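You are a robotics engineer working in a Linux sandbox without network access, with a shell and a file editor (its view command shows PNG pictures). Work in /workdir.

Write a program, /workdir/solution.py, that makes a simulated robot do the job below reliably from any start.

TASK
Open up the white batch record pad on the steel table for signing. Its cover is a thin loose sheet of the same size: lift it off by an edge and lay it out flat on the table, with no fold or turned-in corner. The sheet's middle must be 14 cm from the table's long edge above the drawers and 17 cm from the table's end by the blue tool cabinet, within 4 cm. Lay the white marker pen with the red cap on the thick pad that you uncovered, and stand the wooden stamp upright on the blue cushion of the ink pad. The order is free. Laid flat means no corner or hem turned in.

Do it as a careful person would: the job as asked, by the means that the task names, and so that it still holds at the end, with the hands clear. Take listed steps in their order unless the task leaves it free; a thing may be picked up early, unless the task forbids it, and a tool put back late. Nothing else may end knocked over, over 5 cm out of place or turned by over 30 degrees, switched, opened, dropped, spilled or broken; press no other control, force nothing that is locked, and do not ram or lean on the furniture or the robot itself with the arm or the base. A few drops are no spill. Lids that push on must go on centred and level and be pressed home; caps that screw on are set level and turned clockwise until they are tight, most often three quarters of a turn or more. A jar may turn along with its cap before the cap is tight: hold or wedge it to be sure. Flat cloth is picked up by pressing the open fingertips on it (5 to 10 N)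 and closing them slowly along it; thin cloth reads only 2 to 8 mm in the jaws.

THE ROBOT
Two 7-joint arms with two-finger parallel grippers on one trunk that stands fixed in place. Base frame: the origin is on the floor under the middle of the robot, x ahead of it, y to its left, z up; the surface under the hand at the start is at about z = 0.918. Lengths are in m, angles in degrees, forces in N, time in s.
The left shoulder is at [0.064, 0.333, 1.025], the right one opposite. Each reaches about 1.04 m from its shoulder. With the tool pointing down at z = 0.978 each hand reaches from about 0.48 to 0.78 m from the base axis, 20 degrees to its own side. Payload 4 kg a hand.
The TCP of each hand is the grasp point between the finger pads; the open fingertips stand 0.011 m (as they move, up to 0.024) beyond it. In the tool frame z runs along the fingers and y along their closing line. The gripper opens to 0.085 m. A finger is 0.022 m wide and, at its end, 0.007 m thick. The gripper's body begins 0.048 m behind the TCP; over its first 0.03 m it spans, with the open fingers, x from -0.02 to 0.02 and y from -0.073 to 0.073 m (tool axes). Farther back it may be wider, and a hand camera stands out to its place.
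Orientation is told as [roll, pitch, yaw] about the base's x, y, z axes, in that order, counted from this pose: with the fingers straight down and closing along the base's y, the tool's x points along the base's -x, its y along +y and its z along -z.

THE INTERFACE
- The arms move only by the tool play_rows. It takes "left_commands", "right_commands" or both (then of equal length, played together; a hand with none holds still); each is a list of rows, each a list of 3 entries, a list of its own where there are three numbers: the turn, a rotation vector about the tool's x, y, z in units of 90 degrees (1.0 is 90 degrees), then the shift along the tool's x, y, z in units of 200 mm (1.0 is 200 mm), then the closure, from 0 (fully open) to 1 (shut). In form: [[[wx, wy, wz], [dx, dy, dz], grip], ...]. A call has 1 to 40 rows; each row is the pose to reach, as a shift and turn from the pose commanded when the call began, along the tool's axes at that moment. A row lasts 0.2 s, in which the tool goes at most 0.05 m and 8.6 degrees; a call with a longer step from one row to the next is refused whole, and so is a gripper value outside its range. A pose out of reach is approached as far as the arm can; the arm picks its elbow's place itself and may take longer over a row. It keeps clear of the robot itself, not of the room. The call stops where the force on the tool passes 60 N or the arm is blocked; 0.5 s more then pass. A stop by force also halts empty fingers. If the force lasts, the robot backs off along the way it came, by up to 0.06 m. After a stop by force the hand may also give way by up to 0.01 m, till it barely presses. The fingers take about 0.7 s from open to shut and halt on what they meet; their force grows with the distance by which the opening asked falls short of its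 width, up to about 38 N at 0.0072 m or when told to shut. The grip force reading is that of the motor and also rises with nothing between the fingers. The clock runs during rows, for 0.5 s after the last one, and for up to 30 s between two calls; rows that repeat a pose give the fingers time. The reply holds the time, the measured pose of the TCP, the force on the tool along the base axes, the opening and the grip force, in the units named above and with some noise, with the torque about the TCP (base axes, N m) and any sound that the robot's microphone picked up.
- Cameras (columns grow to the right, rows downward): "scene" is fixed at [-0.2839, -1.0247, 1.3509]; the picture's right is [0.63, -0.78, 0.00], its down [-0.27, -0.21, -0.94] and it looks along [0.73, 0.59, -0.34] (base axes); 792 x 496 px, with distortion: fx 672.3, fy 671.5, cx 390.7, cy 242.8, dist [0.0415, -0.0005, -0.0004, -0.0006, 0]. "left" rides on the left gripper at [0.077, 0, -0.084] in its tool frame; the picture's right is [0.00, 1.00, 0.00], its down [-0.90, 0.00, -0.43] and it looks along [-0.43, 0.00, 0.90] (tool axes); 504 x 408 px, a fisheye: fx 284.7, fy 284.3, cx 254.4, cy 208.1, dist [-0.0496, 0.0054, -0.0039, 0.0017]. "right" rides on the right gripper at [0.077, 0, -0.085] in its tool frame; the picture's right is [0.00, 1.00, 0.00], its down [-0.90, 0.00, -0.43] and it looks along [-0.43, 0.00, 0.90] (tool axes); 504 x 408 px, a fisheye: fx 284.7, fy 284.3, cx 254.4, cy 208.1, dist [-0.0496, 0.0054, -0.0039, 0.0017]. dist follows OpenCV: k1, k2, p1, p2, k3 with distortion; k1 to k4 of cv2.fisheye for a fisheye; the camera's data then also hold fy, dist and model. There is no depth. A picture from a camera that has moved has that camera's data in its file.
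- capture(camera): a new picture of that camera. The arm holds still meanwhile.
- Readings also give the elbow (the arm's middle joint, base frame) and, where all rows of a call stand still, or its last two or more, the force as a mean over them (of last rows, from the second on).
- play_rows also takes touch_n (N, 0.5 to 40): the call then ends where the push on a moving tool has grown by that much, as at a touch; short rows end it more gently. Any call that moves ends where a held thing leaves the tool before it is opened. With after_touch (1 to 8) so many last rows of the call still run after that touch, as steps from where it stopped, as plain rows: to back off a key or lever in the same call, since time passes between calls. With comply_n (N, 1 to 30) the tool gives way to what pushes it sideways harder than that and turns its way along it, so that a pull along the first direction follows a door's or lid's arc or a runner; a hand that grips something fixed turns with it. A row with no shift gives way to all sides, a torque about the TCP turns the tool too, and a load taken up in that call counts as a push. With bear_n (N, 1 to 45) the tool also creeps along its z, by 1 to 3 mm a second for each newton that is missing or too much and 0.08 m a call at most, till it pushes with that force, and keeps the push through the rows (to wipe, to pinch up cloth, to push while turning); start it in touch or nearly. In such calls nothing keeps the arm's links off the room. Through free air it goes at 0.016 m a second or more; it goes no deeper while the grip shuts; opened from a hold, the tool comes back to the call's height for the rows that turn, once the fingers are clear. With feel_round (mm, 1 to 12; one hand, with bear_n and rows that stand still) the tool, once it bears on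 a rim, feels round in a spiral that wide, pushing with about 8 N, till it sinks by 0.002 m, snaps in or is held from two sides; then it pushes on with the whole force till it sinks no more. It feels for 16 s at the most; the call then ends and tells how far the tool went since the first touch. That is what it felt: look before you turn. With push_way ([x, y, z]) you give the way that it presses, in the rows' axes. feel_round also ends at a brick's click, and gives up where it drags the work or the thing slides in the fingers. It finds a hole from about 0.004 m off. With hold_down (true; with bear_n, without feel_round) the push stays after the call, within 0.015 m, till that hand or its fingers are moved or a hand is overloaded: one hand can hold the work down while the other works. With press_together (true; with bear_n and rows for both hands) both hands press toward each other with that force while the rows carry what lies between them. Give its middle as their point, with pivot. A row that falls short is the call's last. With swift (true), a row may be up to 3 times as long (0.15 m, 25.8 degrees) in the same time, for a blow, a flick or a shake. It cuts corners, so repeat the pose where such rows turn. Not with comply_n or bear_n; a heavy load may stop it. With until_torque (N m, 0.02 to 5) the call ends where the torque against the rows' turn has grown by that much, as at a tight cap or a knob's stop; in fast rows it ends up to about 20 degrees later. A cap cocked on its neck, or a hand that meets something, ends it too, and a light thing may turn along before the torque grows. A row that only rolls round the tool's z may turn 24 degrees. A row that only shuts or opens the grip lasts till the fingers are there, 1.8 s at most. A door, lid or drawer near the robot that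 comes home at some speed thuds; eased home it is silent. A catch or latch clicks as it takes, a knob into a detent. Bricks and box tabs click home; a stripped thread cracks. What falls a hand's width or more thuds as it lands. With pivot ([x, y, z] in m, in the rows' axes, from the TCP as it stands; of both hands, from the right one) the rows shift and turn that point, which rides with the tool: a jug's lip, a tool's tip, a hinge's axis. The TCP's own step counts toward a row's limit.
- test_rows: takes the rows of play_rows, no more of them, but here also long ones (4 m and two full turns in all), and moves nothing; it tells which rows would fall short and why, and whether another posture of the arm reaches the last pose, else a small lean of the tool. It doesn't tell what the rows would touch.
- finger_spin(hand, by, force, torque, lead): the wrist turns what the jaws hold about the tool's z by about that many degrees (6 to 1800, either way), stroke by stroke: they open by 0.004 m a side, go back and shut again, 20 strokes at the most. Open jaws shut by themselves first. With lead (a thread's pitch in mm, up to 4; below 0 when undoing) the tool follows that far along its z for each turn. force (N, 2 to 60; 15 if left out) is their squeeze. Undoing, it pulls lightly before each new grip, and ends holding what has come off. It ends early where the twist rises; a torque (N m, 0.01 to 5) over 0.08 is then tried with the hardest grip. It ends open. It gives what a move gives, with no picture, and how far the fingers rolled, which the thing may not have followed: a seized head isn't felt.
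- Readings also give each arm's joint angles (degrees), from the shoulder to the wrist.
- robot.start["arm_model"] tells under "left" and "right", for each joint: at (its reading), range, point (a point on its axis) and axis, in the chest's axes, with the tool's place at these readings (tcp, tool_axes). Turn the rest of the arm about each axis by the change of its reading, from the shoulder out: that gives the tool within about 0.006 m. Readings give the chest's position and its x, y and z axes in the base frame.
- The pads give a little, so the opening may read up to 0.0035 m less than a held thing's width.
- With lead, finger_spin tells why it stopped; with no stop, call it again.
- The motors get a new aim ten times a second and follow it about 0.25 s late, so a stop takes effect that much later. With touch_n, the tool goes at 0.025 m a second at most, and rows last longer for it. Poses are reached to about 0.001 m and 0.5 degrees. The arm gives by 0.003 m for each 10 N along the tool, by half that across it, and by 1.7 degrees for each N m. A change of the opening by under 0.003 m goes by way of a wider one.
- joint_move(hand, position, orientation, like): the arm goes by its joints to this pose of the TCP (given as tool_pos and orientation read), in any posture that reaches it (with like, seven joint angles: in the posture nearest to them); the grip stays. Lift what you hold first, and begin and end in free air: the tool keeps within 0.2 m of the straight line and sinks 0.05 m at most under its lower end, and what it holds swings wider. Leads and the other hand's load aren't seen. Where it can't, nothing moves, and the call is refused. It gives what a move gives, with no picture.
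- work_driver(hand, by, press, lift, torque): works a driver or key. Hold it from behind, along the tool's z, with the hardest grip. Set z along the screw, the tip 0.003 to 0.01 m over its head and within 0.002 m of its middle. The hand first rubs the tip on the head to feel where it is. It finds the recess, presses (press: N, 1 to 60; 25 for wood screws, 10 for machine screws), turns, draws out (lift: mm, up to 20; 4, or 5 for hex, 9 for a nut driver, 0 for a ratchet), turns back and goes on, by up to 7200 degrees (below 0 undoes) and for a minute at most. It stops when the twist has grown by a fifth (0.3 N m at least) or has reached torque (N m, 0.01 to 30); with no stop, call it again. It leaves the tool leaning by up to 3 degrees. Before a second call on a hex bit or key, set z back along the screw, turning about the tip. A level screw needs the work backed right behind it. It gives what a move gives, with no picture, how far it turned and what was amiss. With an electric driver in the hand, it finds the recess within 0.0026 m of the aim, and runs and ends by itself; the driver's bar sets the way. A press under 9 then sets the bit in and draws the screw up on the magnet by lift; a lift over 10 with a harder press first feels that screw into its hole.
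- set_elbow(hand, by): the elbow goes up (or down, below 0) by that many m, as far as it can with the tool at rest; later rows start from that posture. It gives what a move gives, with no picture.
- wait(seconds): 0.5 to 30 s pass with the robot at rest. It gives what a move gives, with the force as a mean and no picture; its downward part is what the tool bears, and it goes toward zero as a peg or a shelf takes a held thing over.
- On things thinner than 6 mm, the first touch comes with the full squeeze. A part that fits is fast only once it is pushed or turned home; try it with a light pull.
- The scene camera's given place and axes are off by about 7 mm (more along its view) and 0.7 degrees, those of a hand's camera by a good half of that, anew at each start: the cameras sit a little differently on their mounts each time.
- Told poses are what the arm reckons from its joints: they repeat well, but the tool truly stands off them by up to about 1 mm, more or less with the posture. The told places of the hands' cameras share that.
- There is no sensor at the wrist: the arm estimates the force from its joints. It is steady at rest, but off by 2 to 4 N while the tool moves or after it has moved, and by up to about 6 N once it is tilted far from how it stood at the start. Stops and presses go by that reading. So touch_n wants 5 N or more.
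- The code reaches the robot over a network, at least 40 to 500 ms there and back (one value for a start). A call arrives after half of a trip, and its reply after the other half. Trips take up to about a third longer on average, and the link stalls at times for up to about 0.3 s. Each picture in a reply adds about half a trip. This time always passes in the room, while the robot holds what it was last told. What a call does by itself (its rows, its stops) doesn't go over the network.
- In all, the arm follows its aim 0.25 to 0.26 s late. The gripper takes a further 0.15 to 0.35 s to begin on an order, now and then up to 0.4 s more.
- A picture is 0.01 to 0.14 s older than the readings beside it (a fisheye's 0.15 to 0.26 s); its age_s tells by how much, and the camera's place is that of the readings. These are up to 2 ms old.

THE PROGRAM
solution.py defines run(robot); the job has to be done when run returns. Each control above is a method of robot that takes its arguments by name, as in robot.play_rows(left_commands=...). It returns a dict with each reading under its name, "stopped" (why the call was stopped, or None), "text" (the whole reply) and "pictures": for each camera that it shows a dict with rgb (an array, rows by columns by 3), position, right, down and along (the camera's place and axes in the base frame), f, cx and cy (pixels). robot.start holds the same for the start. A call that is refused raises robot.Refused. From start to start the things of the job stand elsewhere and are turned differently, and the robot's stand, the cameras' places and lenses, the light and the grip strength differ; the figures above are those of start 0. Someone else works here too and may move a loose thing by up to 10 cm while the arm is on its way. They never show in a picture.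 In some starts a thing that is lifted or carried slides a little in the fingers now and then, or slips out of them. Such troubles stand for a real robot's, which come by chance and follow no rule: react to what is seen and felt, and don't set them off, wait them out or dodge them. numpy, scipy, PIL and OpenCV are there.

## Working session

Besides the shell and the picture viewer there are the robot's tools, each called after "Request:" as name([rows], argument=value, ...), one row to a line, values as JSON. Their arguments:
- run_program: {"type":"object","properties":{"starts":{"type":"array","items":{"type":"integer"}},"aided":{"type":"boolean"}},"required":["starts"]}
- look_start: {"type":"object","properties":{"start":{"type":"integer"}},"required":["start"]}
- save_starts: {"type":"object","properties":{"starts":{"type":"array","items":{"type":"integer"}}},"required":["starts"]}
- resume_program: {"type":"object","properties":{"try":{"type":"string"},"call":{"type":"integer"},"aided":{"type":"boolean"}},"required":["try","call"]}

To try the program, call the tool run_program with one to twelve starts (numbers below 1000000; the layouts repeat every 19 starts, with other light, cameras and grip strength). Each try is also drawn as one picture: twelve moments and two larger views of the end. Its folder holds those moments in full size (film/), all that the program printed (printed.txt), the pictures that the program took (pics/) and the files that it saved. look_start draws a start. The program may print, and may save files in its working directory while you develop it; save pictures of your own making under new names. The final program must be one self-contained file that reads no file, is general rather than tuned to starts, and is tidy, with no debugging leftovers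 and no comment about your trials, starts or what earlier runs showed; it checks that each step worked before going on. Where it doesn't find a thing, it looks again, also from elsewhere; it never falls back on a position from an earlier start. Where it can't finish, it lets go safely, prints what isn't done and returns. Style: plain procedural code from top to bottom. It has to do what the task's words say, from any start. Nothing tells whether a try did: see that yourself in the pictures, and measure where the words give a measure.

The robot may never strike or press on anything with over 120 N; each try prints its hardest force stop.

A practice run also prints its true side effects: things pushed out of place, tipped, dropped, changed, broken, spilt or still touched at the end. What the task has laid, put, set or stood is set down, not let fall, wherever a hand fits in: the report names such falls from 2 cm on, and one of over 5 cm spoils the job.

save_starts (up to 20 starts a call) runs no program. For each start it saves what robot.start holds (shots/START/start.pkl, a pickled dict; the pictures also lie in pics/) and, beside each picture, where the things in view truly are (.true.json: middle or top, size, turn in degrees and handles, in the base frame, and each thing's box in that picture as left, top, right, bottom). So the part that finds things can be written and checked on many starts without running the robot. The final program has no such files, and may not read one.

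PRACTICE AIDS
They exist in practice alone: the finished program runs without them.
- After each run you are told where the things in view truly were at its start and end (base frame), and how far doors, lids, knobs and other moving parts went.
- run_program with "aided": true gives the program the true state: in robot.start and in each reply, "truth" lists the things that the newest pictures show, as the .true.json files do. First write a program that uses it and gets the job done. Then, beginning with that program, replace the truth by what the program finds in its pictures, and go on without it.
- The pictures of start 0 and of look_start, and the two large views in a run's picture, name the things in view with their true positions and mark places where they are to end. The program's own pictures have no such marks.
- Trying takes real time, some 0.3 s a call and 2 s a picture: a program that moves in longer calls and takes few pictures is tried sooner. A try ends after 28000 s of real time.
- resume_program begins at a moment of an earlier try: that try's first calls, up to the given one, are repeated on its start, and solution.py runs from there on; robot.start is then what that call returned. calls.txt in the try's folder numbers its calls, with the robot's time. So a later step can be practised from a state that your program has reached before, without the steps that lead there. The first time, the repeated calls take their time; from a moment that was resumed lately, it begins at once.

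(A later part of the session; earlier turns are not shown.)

View /workdir/dev/scenes_b.png

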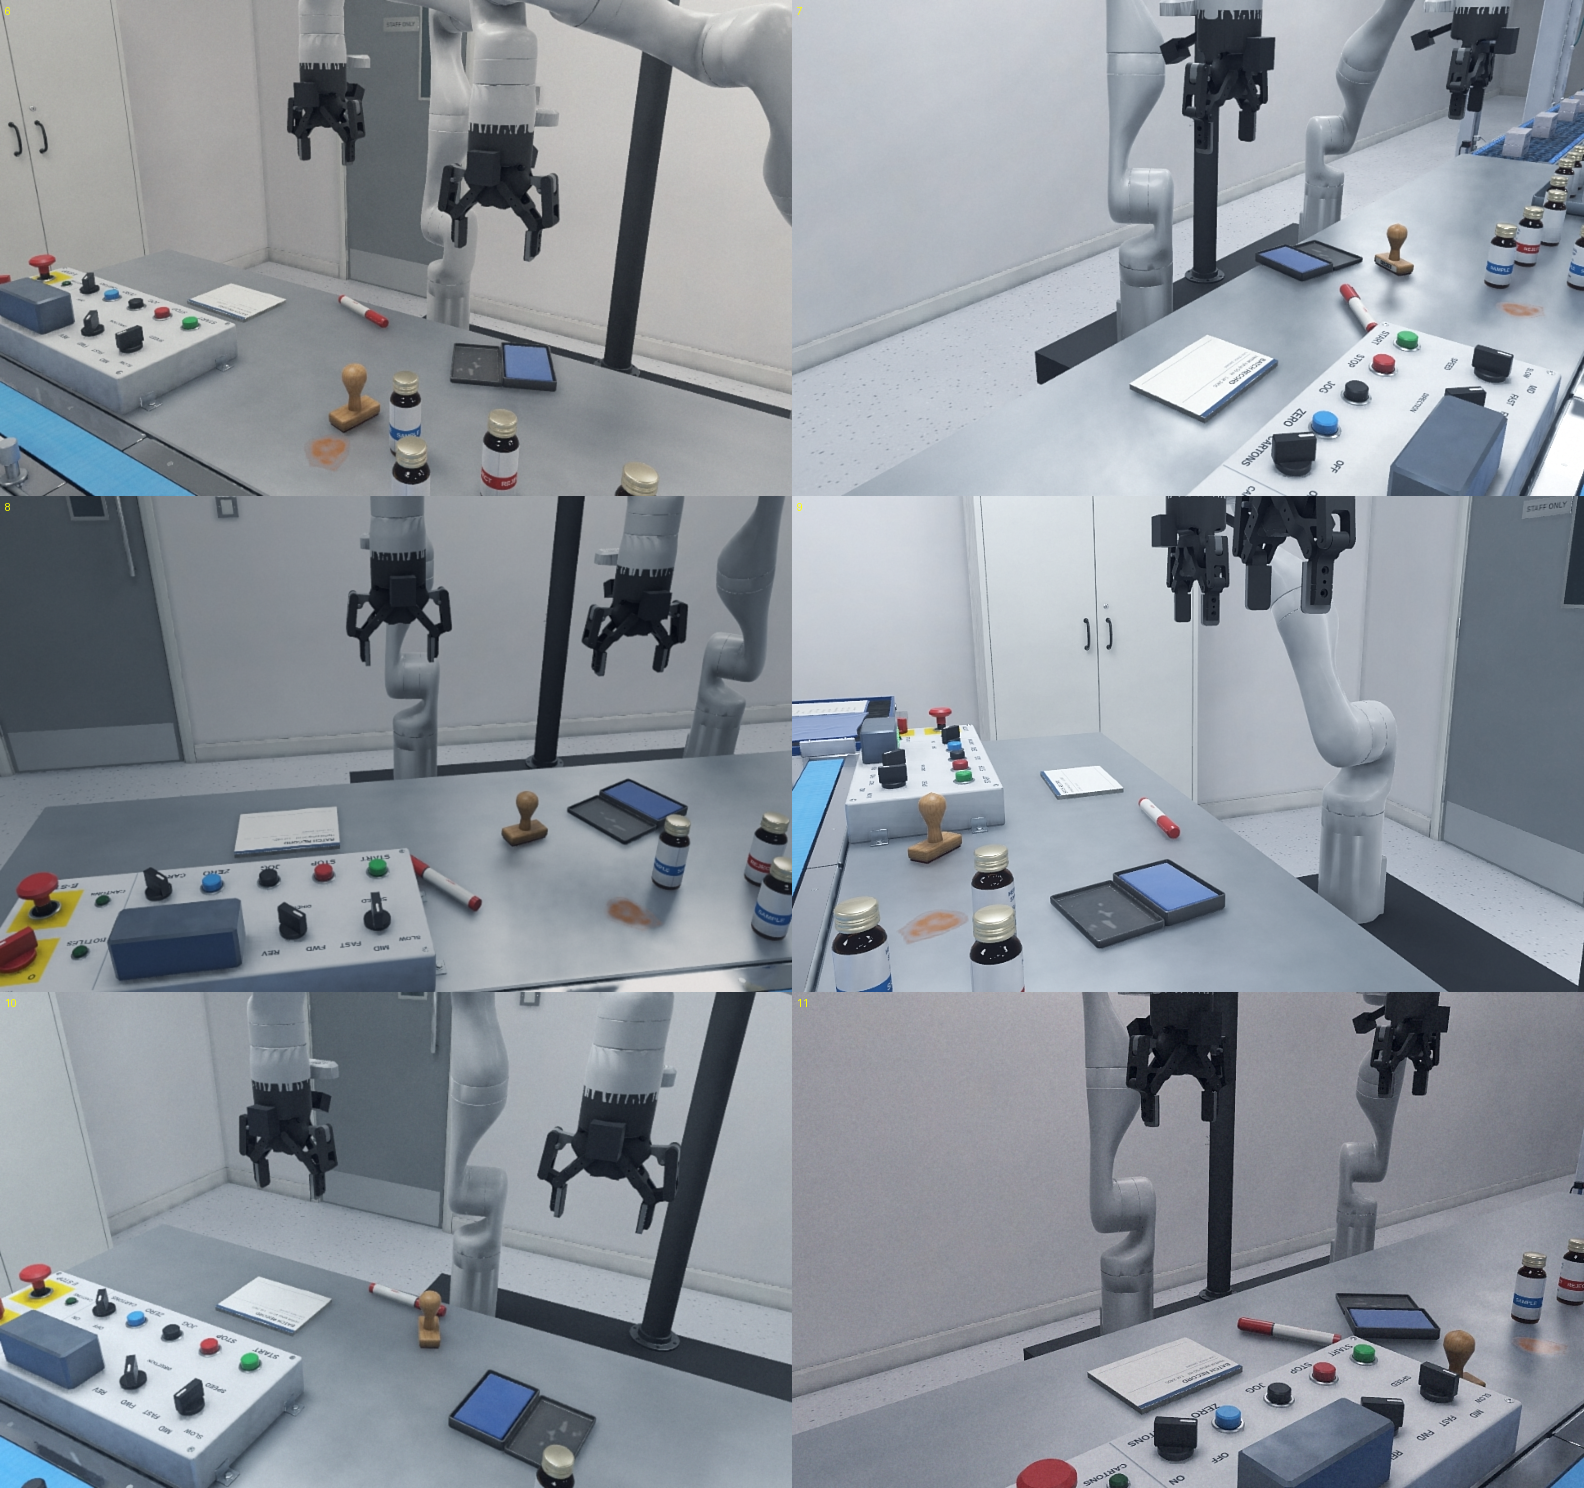

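View /workdir/dev/scenes_c.png

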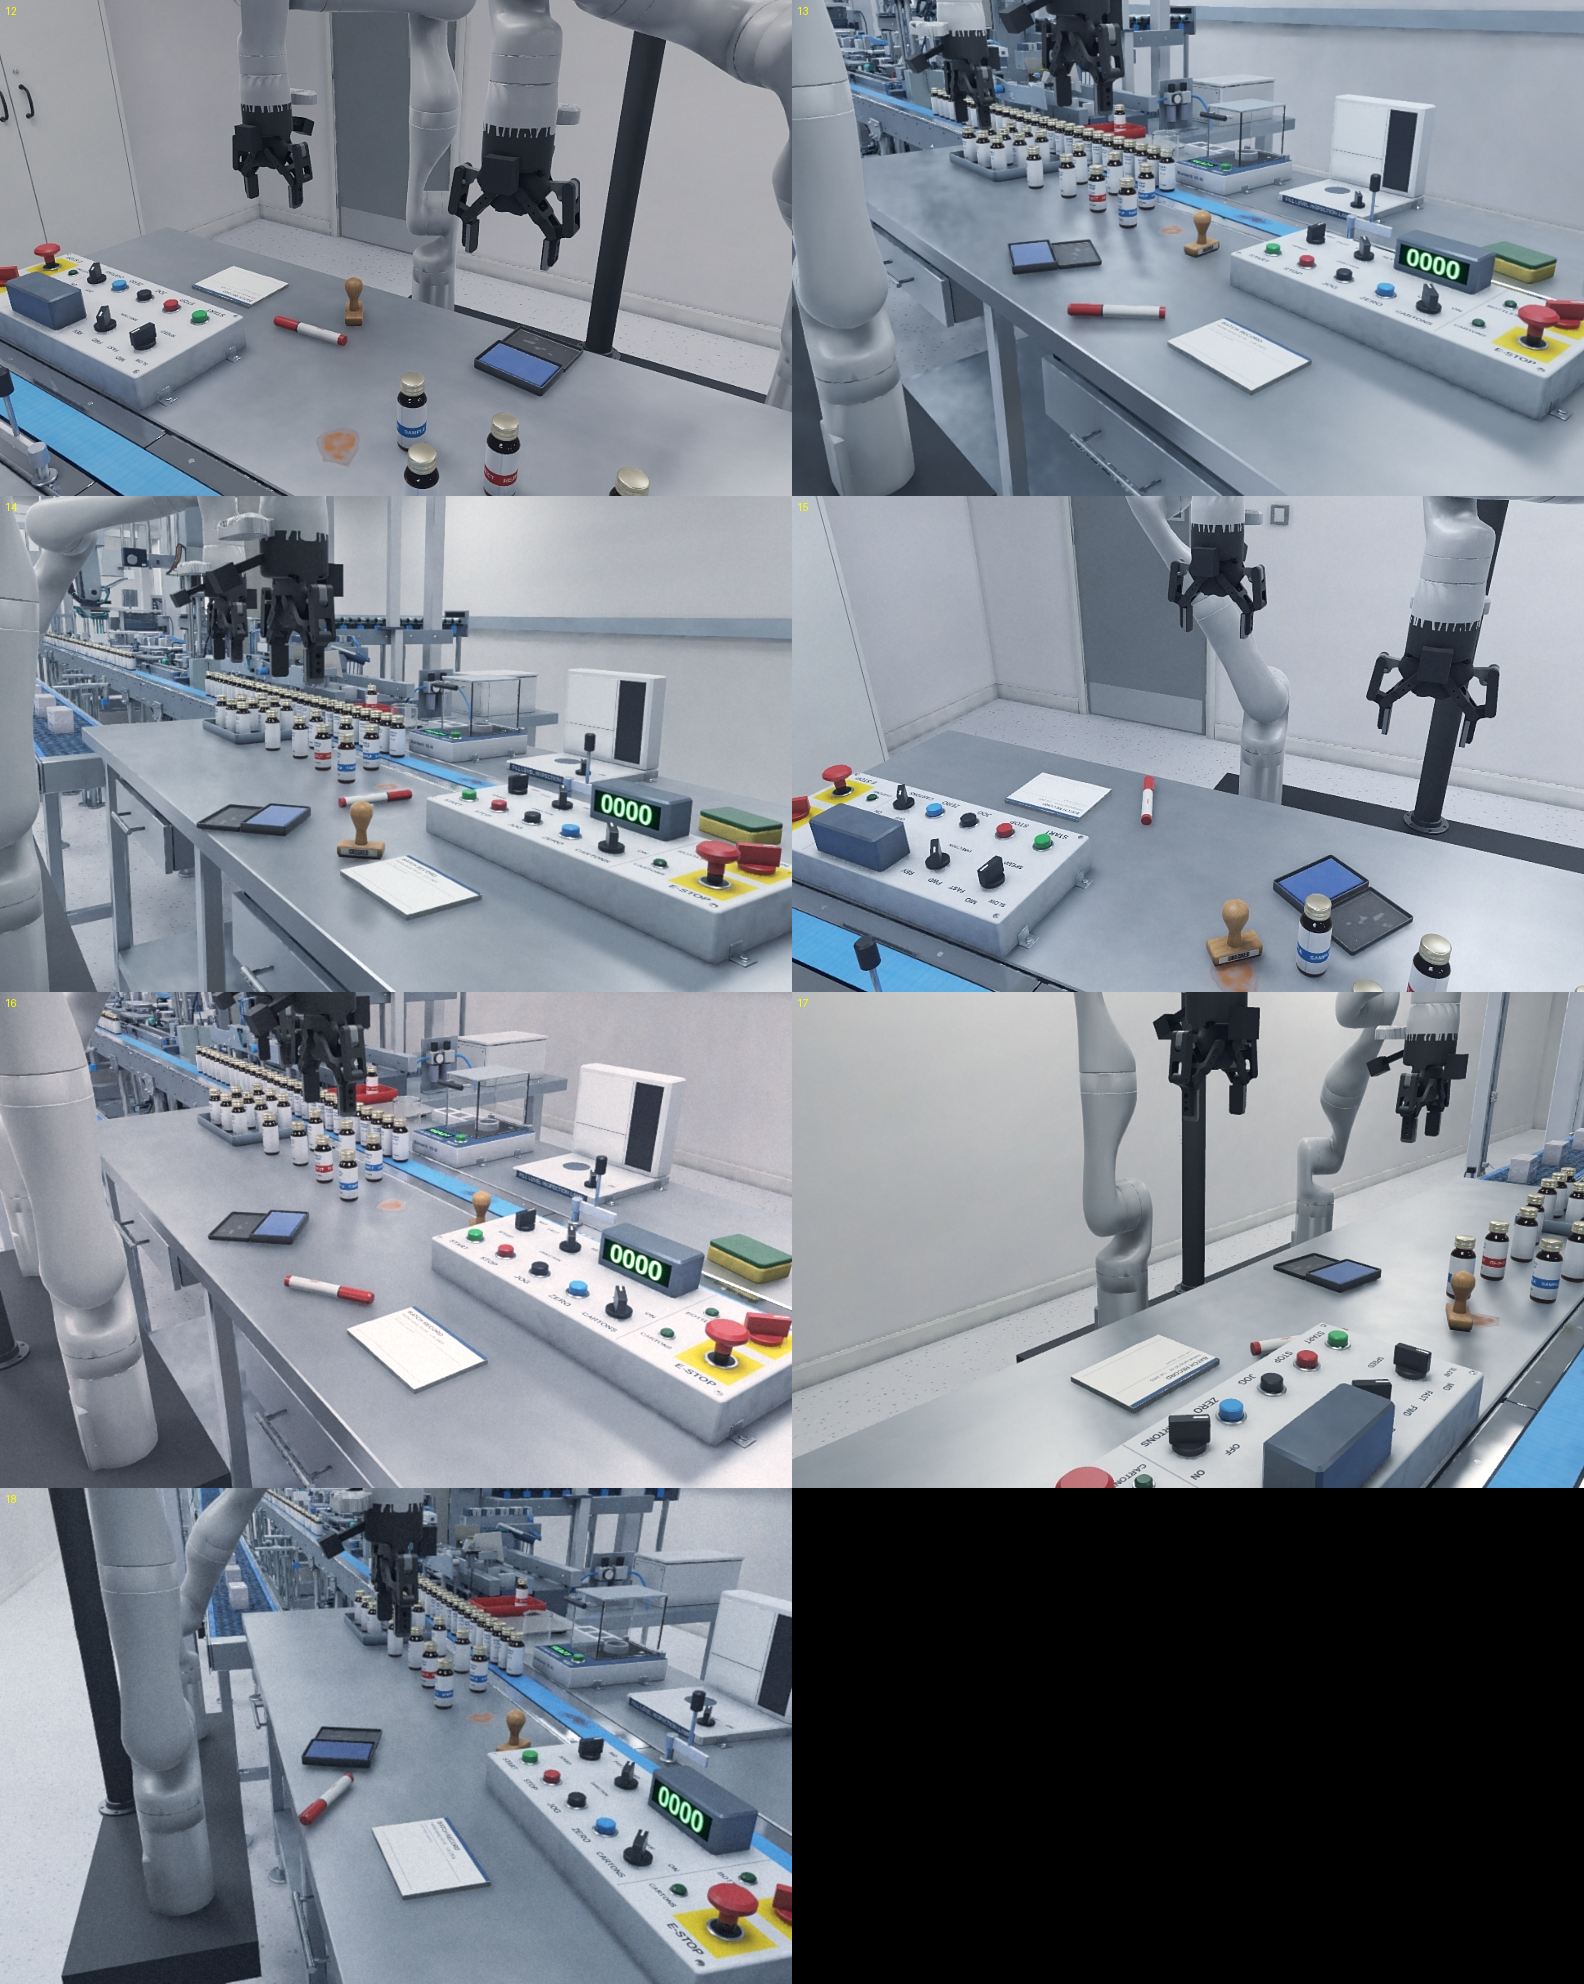

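Request:
look_start(start=9)

```text
t: 0.0
left_tool_pos: [0.3761, -0.0087, 1.226]
left_orientation: [0.0, 0.0, 0.0]
left_force: [0.0, 0.0, 0.0]
left_torque: [0.0, 0.0, 0.0]
left_grip_width: 0.0853
left_grasp_force: 0.0
left_joint angles: [48.0, 24.7, 2.8, 41.1, -1.3, 114.2, 134.0]
left_elbow: [0.182, 0.2021, 1.4071]
right_tool_pos: [0.318, -0.332, 1.2001]
right_orientation: [0.0, 0.0, 0.0]
right_force: [0.0, 0.0, 0.0]
right_torque: [0.0, 0.0, 0.0]
right_grip_width: 0.0853
right_grasp_force: 0.0
right_joint angles: [103.2, -31.7, 52.0, 85.7, 26.7, 112.8, 135.3]
right_elbow: [0.117, -0.5391, 1.3849]
chest position: [-0.0002, -0.0001, 1.0247]
chest axes: [[1.0, 0.0, 0.0], [0.0, 1.0, 0.0], [0.0, 0.0, 1.0]]
pictures: runs/002_start9/pics/000_scene.png, runs/002_start9/pics/000_right.png, runs/002_start9/pics/000_left.png
```

```bash
cd /workdir; python3 -c "
from PIL import Image, ImageDraw
ids=[1,5,8,10,14,18]
W=Image.new('RGB',(504*3,408*2))
for j,i in enumerate(ids):
    im=Image.open(f'shots/{i}/pics/000_right.png').convert('RGB'); ImageDraw.Draw(im).text((5,5),str(i),fill='yellow')
    W.paste(im,((j%3)*504,(j//3)*408))
W.save('dev/rights.png')
"
```

```text
(no output)
```

View /workdir/dev/rights.png

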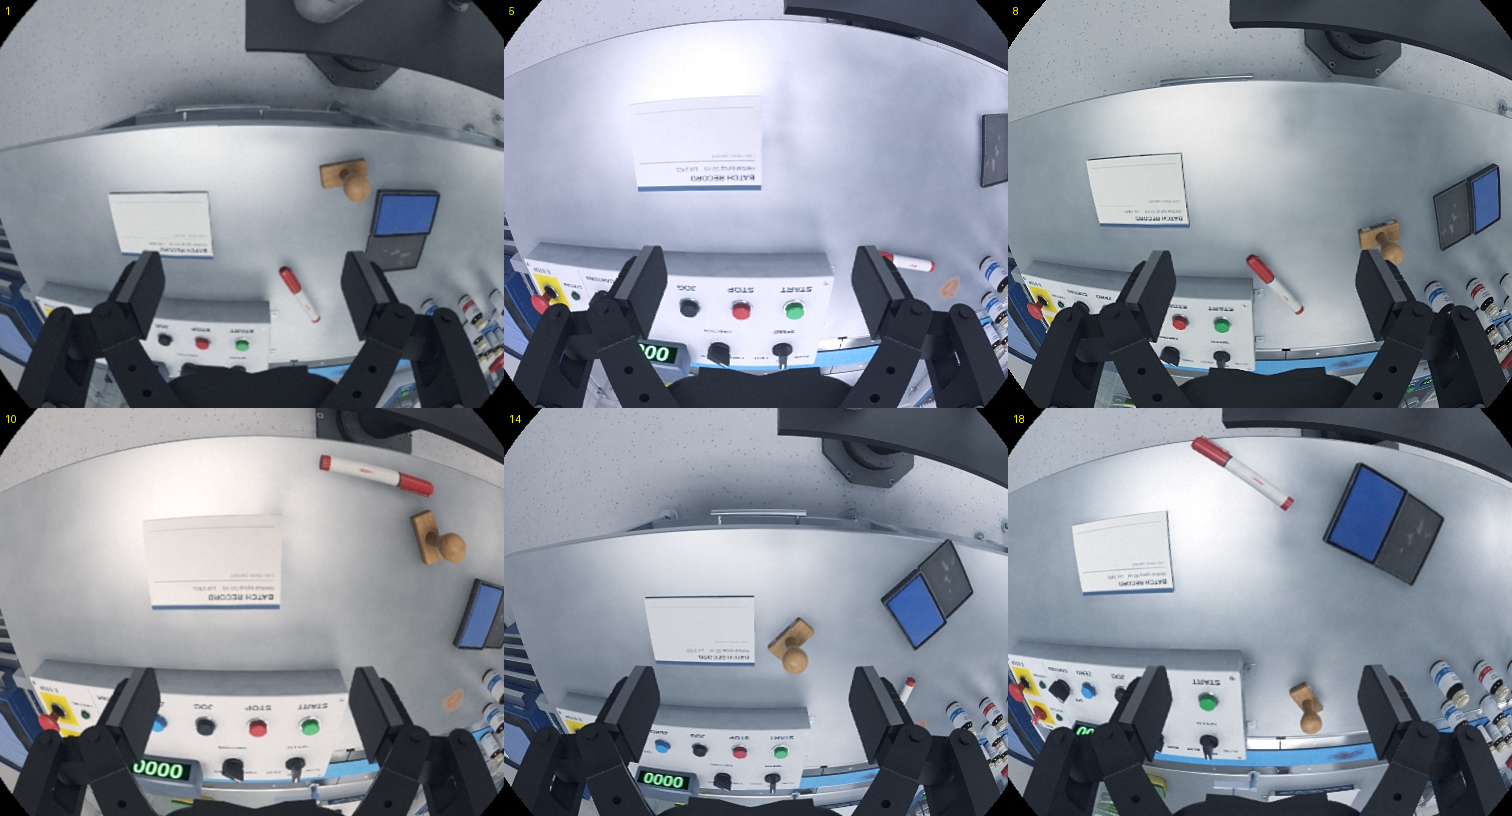

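View /workdir/runs/002_start9/pics/000_scene.png

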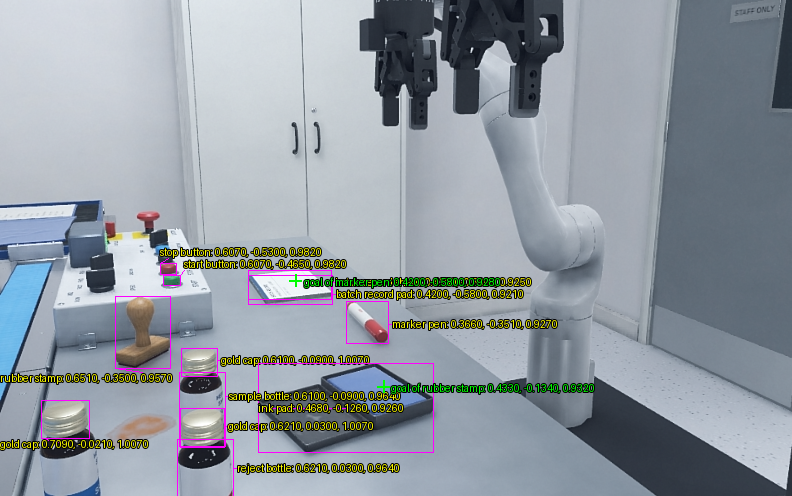

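```bash
cd /workdir; cat > dev/lib0.py <<'EOF'
import numpy as np, cv2, pickle, time
from scipy.spatial.transform import Rotation as Rot
DOWN = np.diag([-1.0, 1.0, -1.0])
S = {}
def rot_of(rpy):
    return Rot.from_euler('xyz', rpy, degrees=True).as_matrix() @ DOWN
def note(r):
    S['r'] = r
    return r
def pose(h='right'):
    r = S['r']
    return np.array(r[h + '_tool_pos'], float), rot_of(r[h + '_orientation'])
def init(robot):
    S['robot'] = robot; note(robot.start)
    S['grip'] = {h: float(np.clip(1 - robot.start[h + '_grip_width'] / 0.085, 0, 1)) for h in ('left', 'right')}
    S['n'] = 0
def rows_to(ways, h='right', step=0.04, turn=8.0):
    p0, R0 = pose(h)
    p, R, g = p0, R0, S['grip'][h]
    rows = []
    for w in ways:
        q = p if w.get('p') is None else np.array(w['p'], float)
        Q = R if w.get('R') is None else w['R']
        gg = w.get('g', g)
        rv = Rot.from_matrix(R.T @ Q).as_rotvec()
        n = max(w.get('n', 1), int(np.ceil(np.linalg.norm(q - p) / w.get('step', step))), int(np.ceil(np.degrees(np.linalg.norm(rv)) / turn)))
        for i in range(1, n + 1):
            t = i / n
            Ri = R @ Rot.from_rotvec(rv * t).as_matrix()
            rows.append([(Rot.from_matrix(R0.T @ Ri).as_rotvec() / (np.pi / 2)).tolist(), (R0.T @ (p + (q - p) * t - p0) / 0.2).tolist(), float(g + (gg - g) * t)])
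        p, R, g = q, Q, gg
    return rows, g
def go(*ways, h='right', tag='', **kw):
    rows, g = rows_to(ways, h)
    r = note(S['robot'].play_rows(**{h + '_commands': rows}, **kw))
    S['grip'][h] = g
    print(tag, 't', r['t'], 'pos', r[h + '_tool_pos'], r[h + '_orientation'], 'F', r[h + '_force'], 'w', r[h + '_grip_width'], r[h + '_grasp_force'], 'stop', r['stopped'], list(r.get('pictures', {})))
    return r
def truth(name, r=None, key='centre'):
    r = r or S['r']
    T = r.get('truth') or []
    for t in T:
        if t['name'] == name and key in t: return t
def snap(cam):
    r = note(S['robot'].capture(camera=cam))
    t = truth('batch record sheet')
    if t: print('   sheet', t['centre'], t['own_corners'], t['top_z'], t['lies_open'], 'pad', (truth('batch record pad') or {}).get('centre'), (truth('batch record pad') or {}).get('yaw'))
    return r['pictures'][cam]
def g_of(w): return 1 - w / 0.085
EOF
cat > dev/e1.py <<'EOF'
def run(robot):
    init(robot)
    print(type(robot.start['truth']), str(robot.start['truth'])[:300])
    pad = np.array(truth('batch record pad')['centre'])
    go(dict(p=[0.35, 0.25, 1.25]), h='left')
    r = go(dict(p=[pad[0], pad[1], 1.10], R=DOWN))
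    print(r['text'])
    snap('right')
    # pinch at the -y short edge, closing along x (parallel to the edge)
    R = rot_of([0, 0, 90])
    at = np.array([pad[0], pad[1] - 0.074 + 0.014, 0.96])
    go(dict(p=at + [0, 0, 0.03], R=R, g=g_of(0.04)), dict(p=at, n=3))
    r = go(dict(p=at - [0, 0, 0.03], step=0.003), touch_n=5, tag='touch')
    print(r['text'])
    snap('right')
    r = go(dict(n=3), dict(g=1.0, n=12), dict(n=3), bear_n=7, tag='pinch')
    print(r['text'])
    snap('right'); snap('scene')
    p, _ = pose()
    go(dict(p=p + [0, 0, 0.03], step=0.01), tag='lift')
    snap('right'); snap('scene')
    go(dict(p=p + [0, 0.03, 0.10], step=0.01), tag='lift')
    snap('right'); snap('scene')
    go(dict(p=p + [0, 0.03, 0.17], step=0.01), tag='lift')
    snap('right'); snap('scene')
EOF
cat dev/lib0.py dev/e1.py > solution.py
```

```text
(no output)
```

Request:
run_program(starts=[16], aided=true)

```text
start 16: the program crashed; ended at 6 s after 3 calls; force stops 0; side effects: none; picture: runs/003_start16/film.png
truly, at the start (base frame, m): batch record sheet middle [0.37, -0.58, 0.925], its own corners [[0.318, -0.506, 0.925], [0.318, -0.654, 0.925], [0.423, -0.654, 0.925], [0.423, -0.506, 0.925]], 100% lying open; steel table top [0.47, -0.07, 0.918], turned 0.0 degrees; marker pen middle [0.346, -0.404, 0.927], turned -58.0 degrees; batch record pad middle [0.37, -0.58, 0.921], turned 90.0 degrees; rubber stamp middle [0.659, -0.358, 0.957], turned 60.0 degrees; ink pad top [0.387, -0.157, 0.932], turned 48.0 degrees; gold cap middle [0.56, -0.09, 1.007], turned -103.0 degrees; gold cap middle [0.571, 0.03, 1.007], turned -75.0 degrees; sample bottle middle [0.56, -0.09, 0.964], turned -103.0 degrees; reject bottle middle [0.571,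 0.03, 0.964], turned -75.0 degrees; gold cap middle [0.659, -0.021, 1.007], turned -75.0 degrees; gold cap middle [0.58, 0.159, 1.007], turned -99.0 degrees; start button middle [0.557, -0.465, 0.982], slid to -0.0 (shut 0.0, open 0.004); ink pad middle [0.36, -0.133, 0.926], turned 48.0 degrees; sample bottle middle [0.659, -0.021, 0.964], turned -75.0 degrees; gold cap middle [0.671, 0.109, 1.007], turned -108.0 degrees
truly, at the end (base frame, m): batch record sheet middle [0.37, -0.58, 0.925], its own corners [[0.318, -0.506, 0.925], [0.318, -0.654, 0.925], [0.423, -0.654, 0.925], [0.423, -0.506, 0.925]], 100% lying open; steel table top [0.47, -0.07, 0.918], turned 0.0 degrees; marker pen middle [0.346, -0.404, 0.927], turned -58.0 degrees; batch record pad middle [0.37, -0.58, 0.921], turned 90.0 degrees; rubber stamp middle [0.659, -0.358, 0.957], turned 60.0 degrees; ink pad top [0.387, -0.157, 0.932], turned 48.0 degrees; jog button middle [0.557, -0.595, 0.982], slid to -0.0 (shut 0.0, open 0.004); stop button middle [0.557, -0.53, 0.982], slid to -0.0 (shut 0.0, open 0.004); counter reset button middle [0.557, -0.66, 0.982], slid to -0.0 (shut 0.0, open 0.004); start button middle [0.557, -0.465, 0.982], slid to -0.0 (shut 0.0, open 0.004); carton belt switch middle [0.559, -0.72, 0.986], turned to 0.0 degrees (shut 0.0, open 90.0); direction switch middle [0.645, -0.565, 0.986], turned to 0.0 degrees (shut 0.0, open 90.0); speed dial middle [0.645, -0.475, 0.986], turned to 45.0 degrees (shut 0.0, open 90.0); gold cap middle [0.562, 0.271, 1.007], turned -114.0 degrees; emergency stop middle [0.569, -0.84, 1.005], slid to 0.0 (shut 0.0, open 0.008); gold cap middle [0.58, 0.159, 1.007], turned -99.0 degrees
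truly, parts that move: start button slides from 0 (shut) to 4 (open) mm: -0 at the start, -0 to -0 on the way, -0 at the end; stop button slides from 0 (shut) to 4 (open) mm: -0 at the start, -0 to -0 on the way, -0 at the end; jog button slides from 0 (shut) to 4 (open) mm: -0 at the start, -0 to -0 on the way, -0 at the end; speed dial turns from 0 (shut) to 90 (open) degrees: 45 at the start, 45 to 45 on the way, 45 at the end; counter reset button slides from 0 (shut) to 4 (open) mm: -0 at the start, -0 to -0 on the way, -0 at the end; carton belt switch turns from 0 (shut) to 90 (open) degrees: 0 at the start, 0 to 0 on the way, 0 at the end; direction switch turns from 0 (shut) to 90 (open) degrees: 0 at the start, 0 to 0 on the way, 0 at the end; emergency stop slides from 0 (shut) to 8 (open) mm: 0 at the start, 0 to 0 on the way, 0 at the end
<class 'list'> [{'name': 'batch record sheet', 'centre': [0.37, -0.58, 0.925], 'corners': [[0.423, -0.506, 0.925], [0.318, -0.506, 0.925], [0.318, -0.654, 0.925], [0.423, -0.654, 0.925]], 'top_z': 0.926, 'own_corners': [[0.318, -0.506, 0.925], [0.318, -0.654, 0.925], [0.423, -0.654, 0.925], [0.423, -0.506, 0.925]]
 t 3.0 pos [0.3504, 0.2493, 1.2497] [0.0, 0.0, 0.0] F [1.4, 1.0, 0.3] w 0.0851 0.1 stop None []
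 t 5.4 pos [0.3705, -0.5794, 1.1001] [0.0, 0.0, 0.0] F [0.6, 0.4, -0.9] w 0.0851 0.0 stop None []
t: 5.4
left_tool_pos: [0.3504, 0.2494, 1.2497]
left_orientation: [0.0, 0.0, 0.0]
left_force: [0.6, 0.7, 1.0]
left_torque: [-0.08, -0.12, -0.04]
left_grip_width: 0.0851
left_grasp_force: 0.0
left_joint angles: [21.6, 0.9, 6.5, 67.9, -0.1, 111.2, 164.9]
left_elbow: [0.0689, 0.332, 1.4451]
right_tool_pos: [0.3705, -0.5794, 1.1001]
right_orientation: [0.0, 0.0, 0.0]
right_force: [0.6, 0.4, -0.9]
right_torque: [-0.14, 0.33, -0.07]
right_grip_width: 0.0851
right_grasp_force: 0.0
right_joint angles: [-24.1, 11.6, 19.0, 83.8, -3.8, 85.2, -137.0]
right_elbow: [0.137, -0.371, 1.4371]
right joints allow a turn about the tool's z of: [40.0, -320.0]
chest position: [0.0002, -0.0001, 1.0247]
chest axes: [[1.0, 0.0, 0.0], [0.0, 1.0, 0.0], [0.0, 0.0, 1.0]]
   sheet [0.37, -0.58, 0.925] [[0.318, -0.506, 0.925], [0.318, -0.654, 0.925], [0.423, -0.654, 0.925], [0.423, -0.506, 0.925]] 0.926 1.0 pad [0.37, -0.58, 0.921] 90.0
Traceback (most recent call last):
  File "solution.py", line 61, in run
    go(dict(p=at + [0, 0, 0.03], R=R, g=g_of(0.04)), dict(p=at, n=3))
    ~~^^^^^^^^^^^^^^^^^^^^^^^^^^^^^^^^^^^^^^^^^^^^^^^^^^^^^^^^^^^^^^^
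  File "solution.py", line 34, in go
    rows, g = rows_to(ways, h)
              ~~~~~~~^^^^^^^^^
  File "solution.py", line 18, in rows_to
    p0, R0 = pose(h)
             ~~~~^^^
  File "solution.py", line 12, in pose
    return np.array(r[h + '_tool_pos'], float), rot_of(r[h + '_orientation'])
                    ~^^^^^^^^^^^^^^^^^
KeyError: 'right_tool_pos'
```

```bash
cd /workdir; python3 - <<'EOF'
s=open('dev/lib0.py').read()
s=s.replace("    S['r'] = r\n    return r","    S.setdefault('r', {}).update(r)\n    return r")
open('dev/lib0.py','w').write(s)
s=open('dev/e1.py').read()
s=s.replace("    print(type(robot.start['truth']), str(robot.start['truth'])[:300])\n","").replace("    print(r['text'])\n","",1).replace("print(r['text'])","print(r['text'][:r['text'].find('t: ')], r['text'][r['text'].find('chest axes'):][60:], [k for k in r if not k.startswith(('left','right'))])")
open('dev/e1.py','w').write(s)
EOF
cat dev/lib0.py dev/e1.py > solution.py
```

```text
(no output)
```

Request:
run_program(starts=[16], aided=true)

```text
start 16: the program ran to its end; ended at 27 s after 18 calls; force stops 0; side effects: batch sheet is still touched; picture: runs/004_start16/film.png
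truly, at the start (base frame, m): batch record sheet middle [0.37, -0.58, 0.925], its own corners [[0.318, -0.506, 0.925], [0.318, -0.654, 0.925], [0.423, -0.654, 0.925], [0.423, -0.506, 0.925]], 100% lying open; steel table top [0.47, -0.07, 0.918], turned 0.0 degrees; marker pen middle [0.346, -0.404, 0.927], turned -58.0 degrees; batch record pad middle [0.37, -0.58, 0.921], turned 90.0 degrees; rubber stamp middle [0.659, -0.358, 0.957], turned 60.0 degrees; ink pad top [0.387, -0.157, 0.932], turned 48.0 degrees; gold cap middle [0.56, -0.09, 1.007], turned -103.0 degrees; gold cap middle [0.571, 0.03, 1.007], turned -75.0 degrees; sample bottle middle [0.56, -0.09, 0.964], turned -103.0 degrees; reject bottle middle [0.571, 0.03, 0.964], turned -75.0 degrees; gold cap middle [0.659, -0.021, 1.007], turned -75.0 degrees; gold cap middle [0.58, 0.159, 1.007], turned -99.0 degrees; start button middle [0.557, -0.465, 0.982], slid to -0.0 (shut 0.0, open 0.004); ink pad middle [0.36, -0.133, 0.926], turned 48.0 degrees; sample bottle middle [0.659, -0.021, 0.964], turned -75.0 degrees; gold cap middle [0.671, 0.109, 1.007], turned -108.0 degrees
truly, at the end (base frame, m): batch record sheet middle [0.375, -0.553, 1.092], its own corners [[0.338, -0.479, 1.077], [0.342, -0.626, 1.078], [0.389, -0.626, 1.065], [0.428, -0.486, 1.091]], 69% lying open; steel table top [0.47, -0.07, 0.918], turned 0.0 degrees; marker pen middle [0.346, -0.404, 0.927], turned -58.0 degrees; batch record pad middle [0.37, -0.58, 0.921], turned 90.0 degrees; rubber stamp middle [0.659, -0.358, 0.957], turned 60.0 degrees; ink pad top [0.387, -0.157, 0.932], turned 48.0 degrees; jog button middle [0.557, -0.595, 0.982], slid to -0.0 (shut 0.0, open 0.004); counter reset button middle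 [0.557, -0.66, 0.982], slid to -0.0 (shut 0.0, open 0.004); stop button middle [0.557, -0.53, 0.982], slid to -0.0 (shut 0.0, open 0.004); carton belt switch middle [0.559, -0.72, 0.986], turned to 0.0 degrees (shut 0.0, open 90.0); start button middle [0.557, -0.465, 0.982], slid to -0.0 (shut 0.0, open 0.004); direction switch middle [0.645, -0.565, 0.986], turned to 0.0 degrees (shut 0.0, open 90.0); gold cap middle [0.562, 0.271, 1.007], turned -114.0 degrees; emergency stop middle [0.569, -0.84, 1.005], slid to 0.0 (shut 0.0, open 0.008); speed dial middle [0.645, -0.475, 0.986], turned to 45.0 degrees (shut 0.0, open 90.0); gold cap middle [0.58, 0.159, 1.007], turned -99.0 degrees
truly, parts that move: start button slides from 0 (shut) to 4 (open) mm: -0 at the start, -0 to -0 on the way, -0 at the end; stop button slides from 0 (shut) to 4 (open) mm: -0 at the start, -0 to -0 on the way, -0 at the end; jog button slides from 0 (shut) to 4 (open) mm: -0 at the start, -0 to -0 on the way, -0 at the end; speed dial turns from 0 (shut) to 90 (open) degrees: 45 at the start, 45 to 45 on the way, 45 at the end; counter reset button slides from 0 (shut) to 4 (open) mm: -0 at the start, -0 to -0 on the way, -0 at the end; carton belt switch turns from 0 (shut) to 90 (open) degrees: 0 at the start, 0 to 0 on the way, 0 at the end; direction switch turns from 0 (shut) to 90 (open) degrees: 0 at the start, 0 to 0 on the way, 0 at the end; emergency stop slides from 0 (shut) to 8 (open) mm: 0 at the start, 0 to 0 on the way, 0 at the end
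09 0.1 stop stopped in row 6 (right hand): the force on the tool changed by as much as was asked; the commanded pose now lies on the row's line, as far along as the tool got []
 0]]
stopped in row 6 (right hand): the force on the tool changed by as much as was asked; the commanded pose now lies on the row's line, as far along as the tool got ['stopped', 'text', 't', 'chest position', 'chest axes', 'stopped in row 6 (right hand)', 'truth', 'pictures']
   sheet [0.37, -0.58, 0.925] [[0.317, -0.506, 0.925], [0.317, -0.654, 0.925], [0.422, -0.654, 0.925], [0.422, -0.506, 0.925]] 0.926 1.0 pad [0.37, -0.58, 0.921] 90.0
pinch t 18.0 pos [0.3708, -0.6411, 0.9503] [-0.3, 0.3, 90.0] F [1.1, -0.3, 7.7] w 0.0017 17.6 stop None []
 01, 0.0002, 1.0]] ['stopped', 'text', 't', 'chest position', 'chest axes', 'truth', 'pictures']
   sheet [0.371, -0.583, 0.933] [[0.33, -0.509, 0.925], [0.339, -0.656, 0.935], [0.404, -0.656, 0.934], [0.419, -0.513, 0.944]] 0.957 0.75 pad [0.37, -0.58, 0.921] 90.0
   sheet [0.371, -0.583, 0.933] [[0.33, -0.509, 0.925], [0.339, -0.656, 0.935], [0.404, -0.656, 0.934], [0.419, -0.513, 0.944]] 0.957 0.75 pad [0.37, -0.58, 0.921] 90.0
lift t 20.8 pos [0.37, -0.6412, 0.9748] [-0.1, 0.1, 90.0] F [0.4, -0.6, 0.5] w 0.0017 17.7 stop None []
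   sheet [0.375, -0.583, 0.948] [[0.338, -0.508, 0.931], [0.341, -0.656, 0.932], [0.392, -0.657, 0.925], [0.427, -0.515, 0.949]] 0.968 0.69 pad [0.37, -0.58, 0.921] 90.0
   sheet [0.375, -0.583, 0.948] [[0.338, -0.508, 0.931], [0.341, -0.656, 0.932], [0.392, -0.657, 0.925], [0.427, -0.515, 0.949]] 0.968 0.69 pad [0.37, -0.58, 0.921] 90.0
lift t 24.0 pos [0.3705, -0.6104, 1.0512] [-0.1, 0.2, 90.0] F [0.8, 0.1, -0.6] w 0.0017 17.3 stop None []
   sheet [0.375, -0.552, 1.023] [[0.338, -0.477, 1.008], [0.341, -0.625, 1.009], [0.389, -0.625, 0.996], [0.428, -0.485, 1.022]] 1.044 0.69 pad [0.37, -0.58, 0.921] 90.0
   sheet [0.375, -0.552, 1.023] [[0.338, -0.477, 1.008], [0.341, -0.625, 1.009], [0.389, -0.625, 0.996], [0.428, -0.485, 1.022]] 1.044 0.69 pad [0.37, -0.58, 0.921] 90.0
lift t 26.7 pos [0.3712, -0.6117, 1.1204] [-0.1, 0.2, 89.9] F [0.8, 0.4, -0.4] w 0.0017 17.1 stop None []
   sheet [0.376, -0.553, 1.093] [[0.338, -0.479, 1.077], [0.342, -0.626, 1.078], [0.389, -0.626, 1.065], [0.428, -0.486, 1.091]] 1.113 0.69 pad [0.37, -0.58, 0.921] 90.0
   sheet [0.375, -0.553, 1.092] [[0.338, -0.479, 1.077], [0.342, -0.626, 1.078], [0.389, -0.626, 1.065], [0.428, -0.486, 1.091]] 1.113 0.69 pad [0.37, -0.58, 0.921] 90.0
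```

```bash
cd /workdir; cat runs/004_start16/printed.txt | cut -c1-250 | head -12; ls runs/004_start16 runs/004_start16/pics runs/004_start16/film; cat > dev/mont.py <<'EOF'
import sys,glob
from PIL import Image, ImageDraw
# usage: mont.py out cols scale [crop=x0,y0,x1,y1] files...
out,cols,sc=sys.argv[1],int(sys.argv[2]),float(sys.argv[3]); fs=sys.argv[4:]
ims=[];crop=None
for f in fs:
    if f.startswith('crop='):
        crop=tuple(map(int,f[5:].split(','))) if f[5:] else None; continue
    im=Image.open(f).convert('RGB')
    if crop: im=im.crop(crop)
    im=im.resize((int(im.width*sc),int(im.height*sc)),Image.LANCZOS); ImageDraw.Draw(im).text((3,3),'/'.join(f.split('/')[-3:])[-34:],fill='yellow'); ims.append(im)
w=max(i.width for i in ims);h=max(i.height for i in ims)
W=Image.new('RGB',(w*cols,h*((len(ims)+cols-1)//cols)))
for j,im in enumerate(ims): W.paste(im,((j%cols)*w,(j//cols)*h))
W.save(out)
EOF
P=runs/004_start16/pics; python3 dev/mont.py dev/m.png 3 1 $(ls $P/*right.png | sed -n '3,5p') crop=200,100,704,508 $(ls $P/*scene.png | sed -n '2,4p')
```

```text
 t 3.0 pos [0.3504, 0.2493, 1.2497] [0.0, 0.0, 0.0] F [1.4, 1.0, 0.3] w 0.0851 0.1 stop None []
 t 5.4 pos [0.3705, -0.5794, 1.1001] [0.0, 0.0, 0.0] F [0.6, 0.4, -0.9] w 0.0851 0.0 stop None []
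   sheet [0.37, -0.58, 0.925] [[0.318, -0.506, 0.925], [0.318, -0.654, 0.925], [0.423, -0.654, 0.925], [0.423, -0.506, 0.925]] 0.926 1.0 pad [0.37, -0.58, 0.921] 90.0
 t 9.4 pos [0.3695, -0.6401, 0.9598] [-0.1, 0.0, 90.1] F [1.1, 0.4, 0.3] w 0.0409 0.1 stop None []
touch t 11.2 pos [0.3699, -0.6398, 0.9485] [-0.1, 0.0, 90.1] F [0.4, 0.1, 0.6] w 0.0409 0.1 stop stopped in row 6 (right hand): the force on the tool changed by as much as was asked; the commanded pose now lies on the row's line, as far along as the 
 0]]
stopped in row 6 (right hand): the force on the tool changed by as much as was asked; the commanded pose now lies on the row's line, as far along as the tool got ['stopped', 'text', 't', 'chest position', 'chest axes', 'stopped in row 6 (right hand)'
   sheet [0.37, -0.58, 0.925] [[0.317, -0.506, 0.925], [0.317, -0.654, 0.925], [0.422, -0.654, 0.925], [0.422, -0.506, 0.925]] 0.926 1.0 pad [0.37, -0.58, 0.921] 90.0
pinch t 18.0 pos [0.3708, -0.6411, 0.9503] [-0.3, 0.3, 90.0] F [1.1, -0.3, 7.7] w 0.0017 17.6 stop None []
 01, 0.0002, 1.0]] ['stopped', 'text', 't', 'chest position', 'chest axes', 'truth', 'pictures']
   sheet [0.371, -0.583, 0.933] [[0.33, -0.509, 0.925], [0.339, -0.656, 0.935], [0.404, -0.656, 0.934], [0.419, -0.513, 0.944]] 0.957 0.75 pad [0.37, -0.58, 0.921] 90.0
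   sheet [0.371, -0.583, 0.933] [[0.33, -0.509, 0.925], [0.339, -0.656, 0.935], [0.404, -0.656, 0.934], [0.419, -0.513, 0.944]] 0.957 0.75 pad [0.37, -0.58, 0.921] 90.0
runs/004_start16:
calls.txt
film
film.png
pics
printed.txt
solution.py

runs/004_start16/film:
00_0s.png
01_5s.png
02_5s.png
03_11s.png
04_18s.png
05_19s.png
06_19s.png
07_21s.png
08_24s.png
09_27s.png
10_27s.png
11_27s.png

runs/004_start16/pics:
000_left.json
000_left.png
000_right.json
000_right.png
000_scene.json
000_scene.png
004_right.json
004_right.png
008_right.json
008_right.png
011_right.json
011_right.png
012_scene.json
012_scene.png
014_right.json
014_right.png
015_scene.json
015_scene.png
017_right.json
017_right.png
018_scene.json
018_scene.png
020_right.json
020_right.png
021_scene.json
021_scene.png
```

View /workdir/dev/m.png

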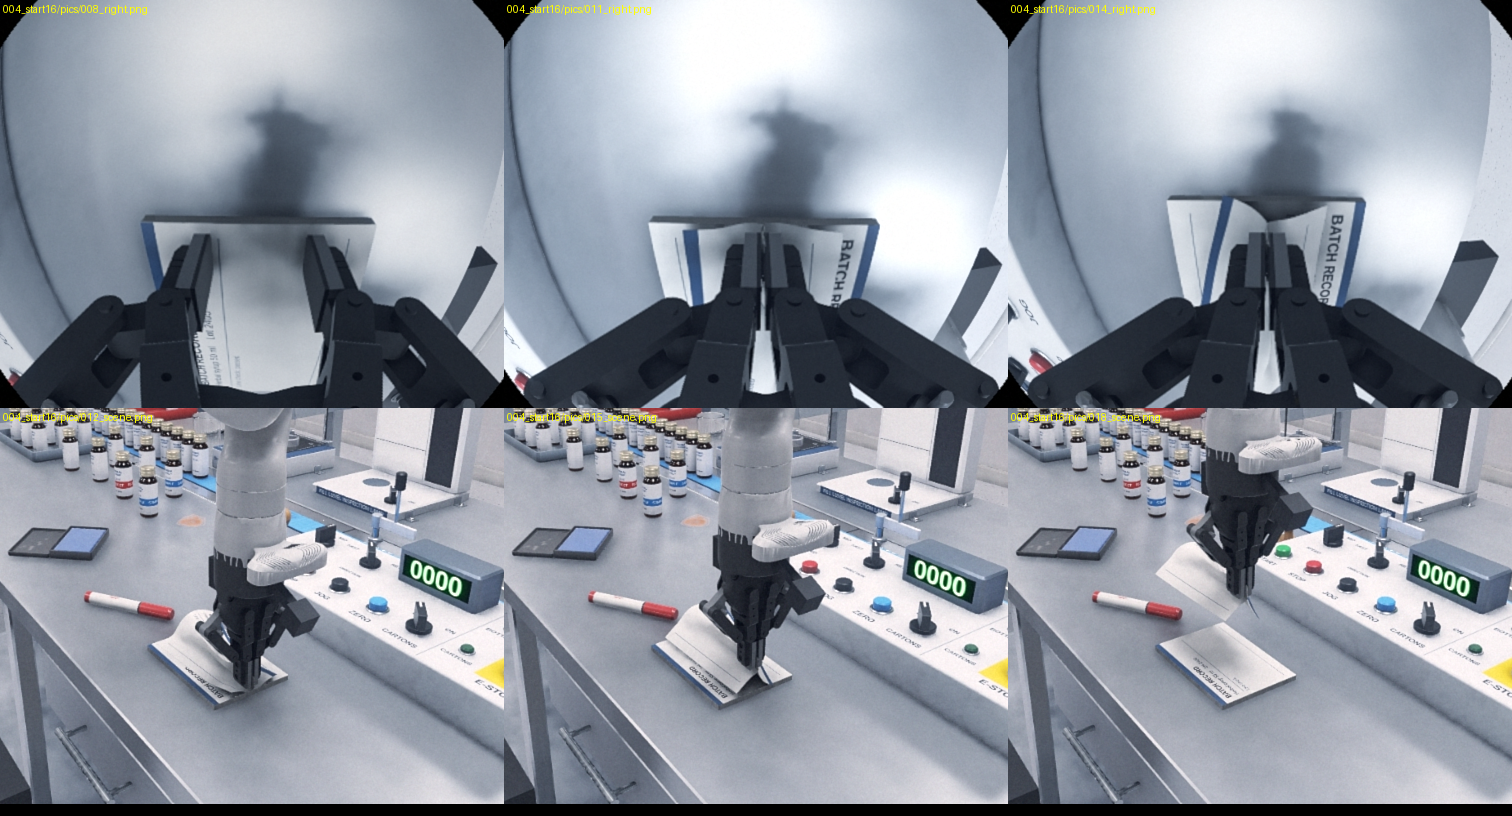

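```bash
cd /workdir; cat runs/004_start16/calls.txt | cut -c1-100 | tail -12; cat > dev/e2.py <<'EOF'
def run(robot):
    init(robot)
    S['grip']['right'] = 1.0
    p, R = pose()
    at = np.array([0.38, -0.78 - 0.06, 0.0])
    go(dict(p=[p[0], p[1], 1.0]), dict(p=at + [0, 0, 1.0], step=0.02), dict(p=at + [0, 0, 0.96], step=0.01), tag='over')
    snap('scene')
    go(dict(p=at + [0, 0, 0.935], step=0.003), touch_n=5, tag='touch')
    snap('scene')
    p, R = pose()
    go(dict(p=p + [0, 0, 0.002]), dict(g=g_of(0.045), n=10), dict(n=2), tag='open')
    snap('scene')
    go(dict(p=p + [0, 0, 0.05], step=0.01), dict(p=[0.38, -0.72, 1.12], R=DOWN, g=0), tag='up')
    snap('right'); snap('scene')
EOF
cat dev/lib0.py dev/e2.py > solution.py
```

```text
7 18.0 s play_rows
8 18.2 s capture
9 18.5 s capture
10 20.8 s play_rows
11 21.2 s capture
12 21.4 s capture
13 24.0 s play_rows
14 24.2 s capture
15 24.5 s capture
16 26.7 s play_rows
17 26.9 s capture
18 27.1 s capture
```

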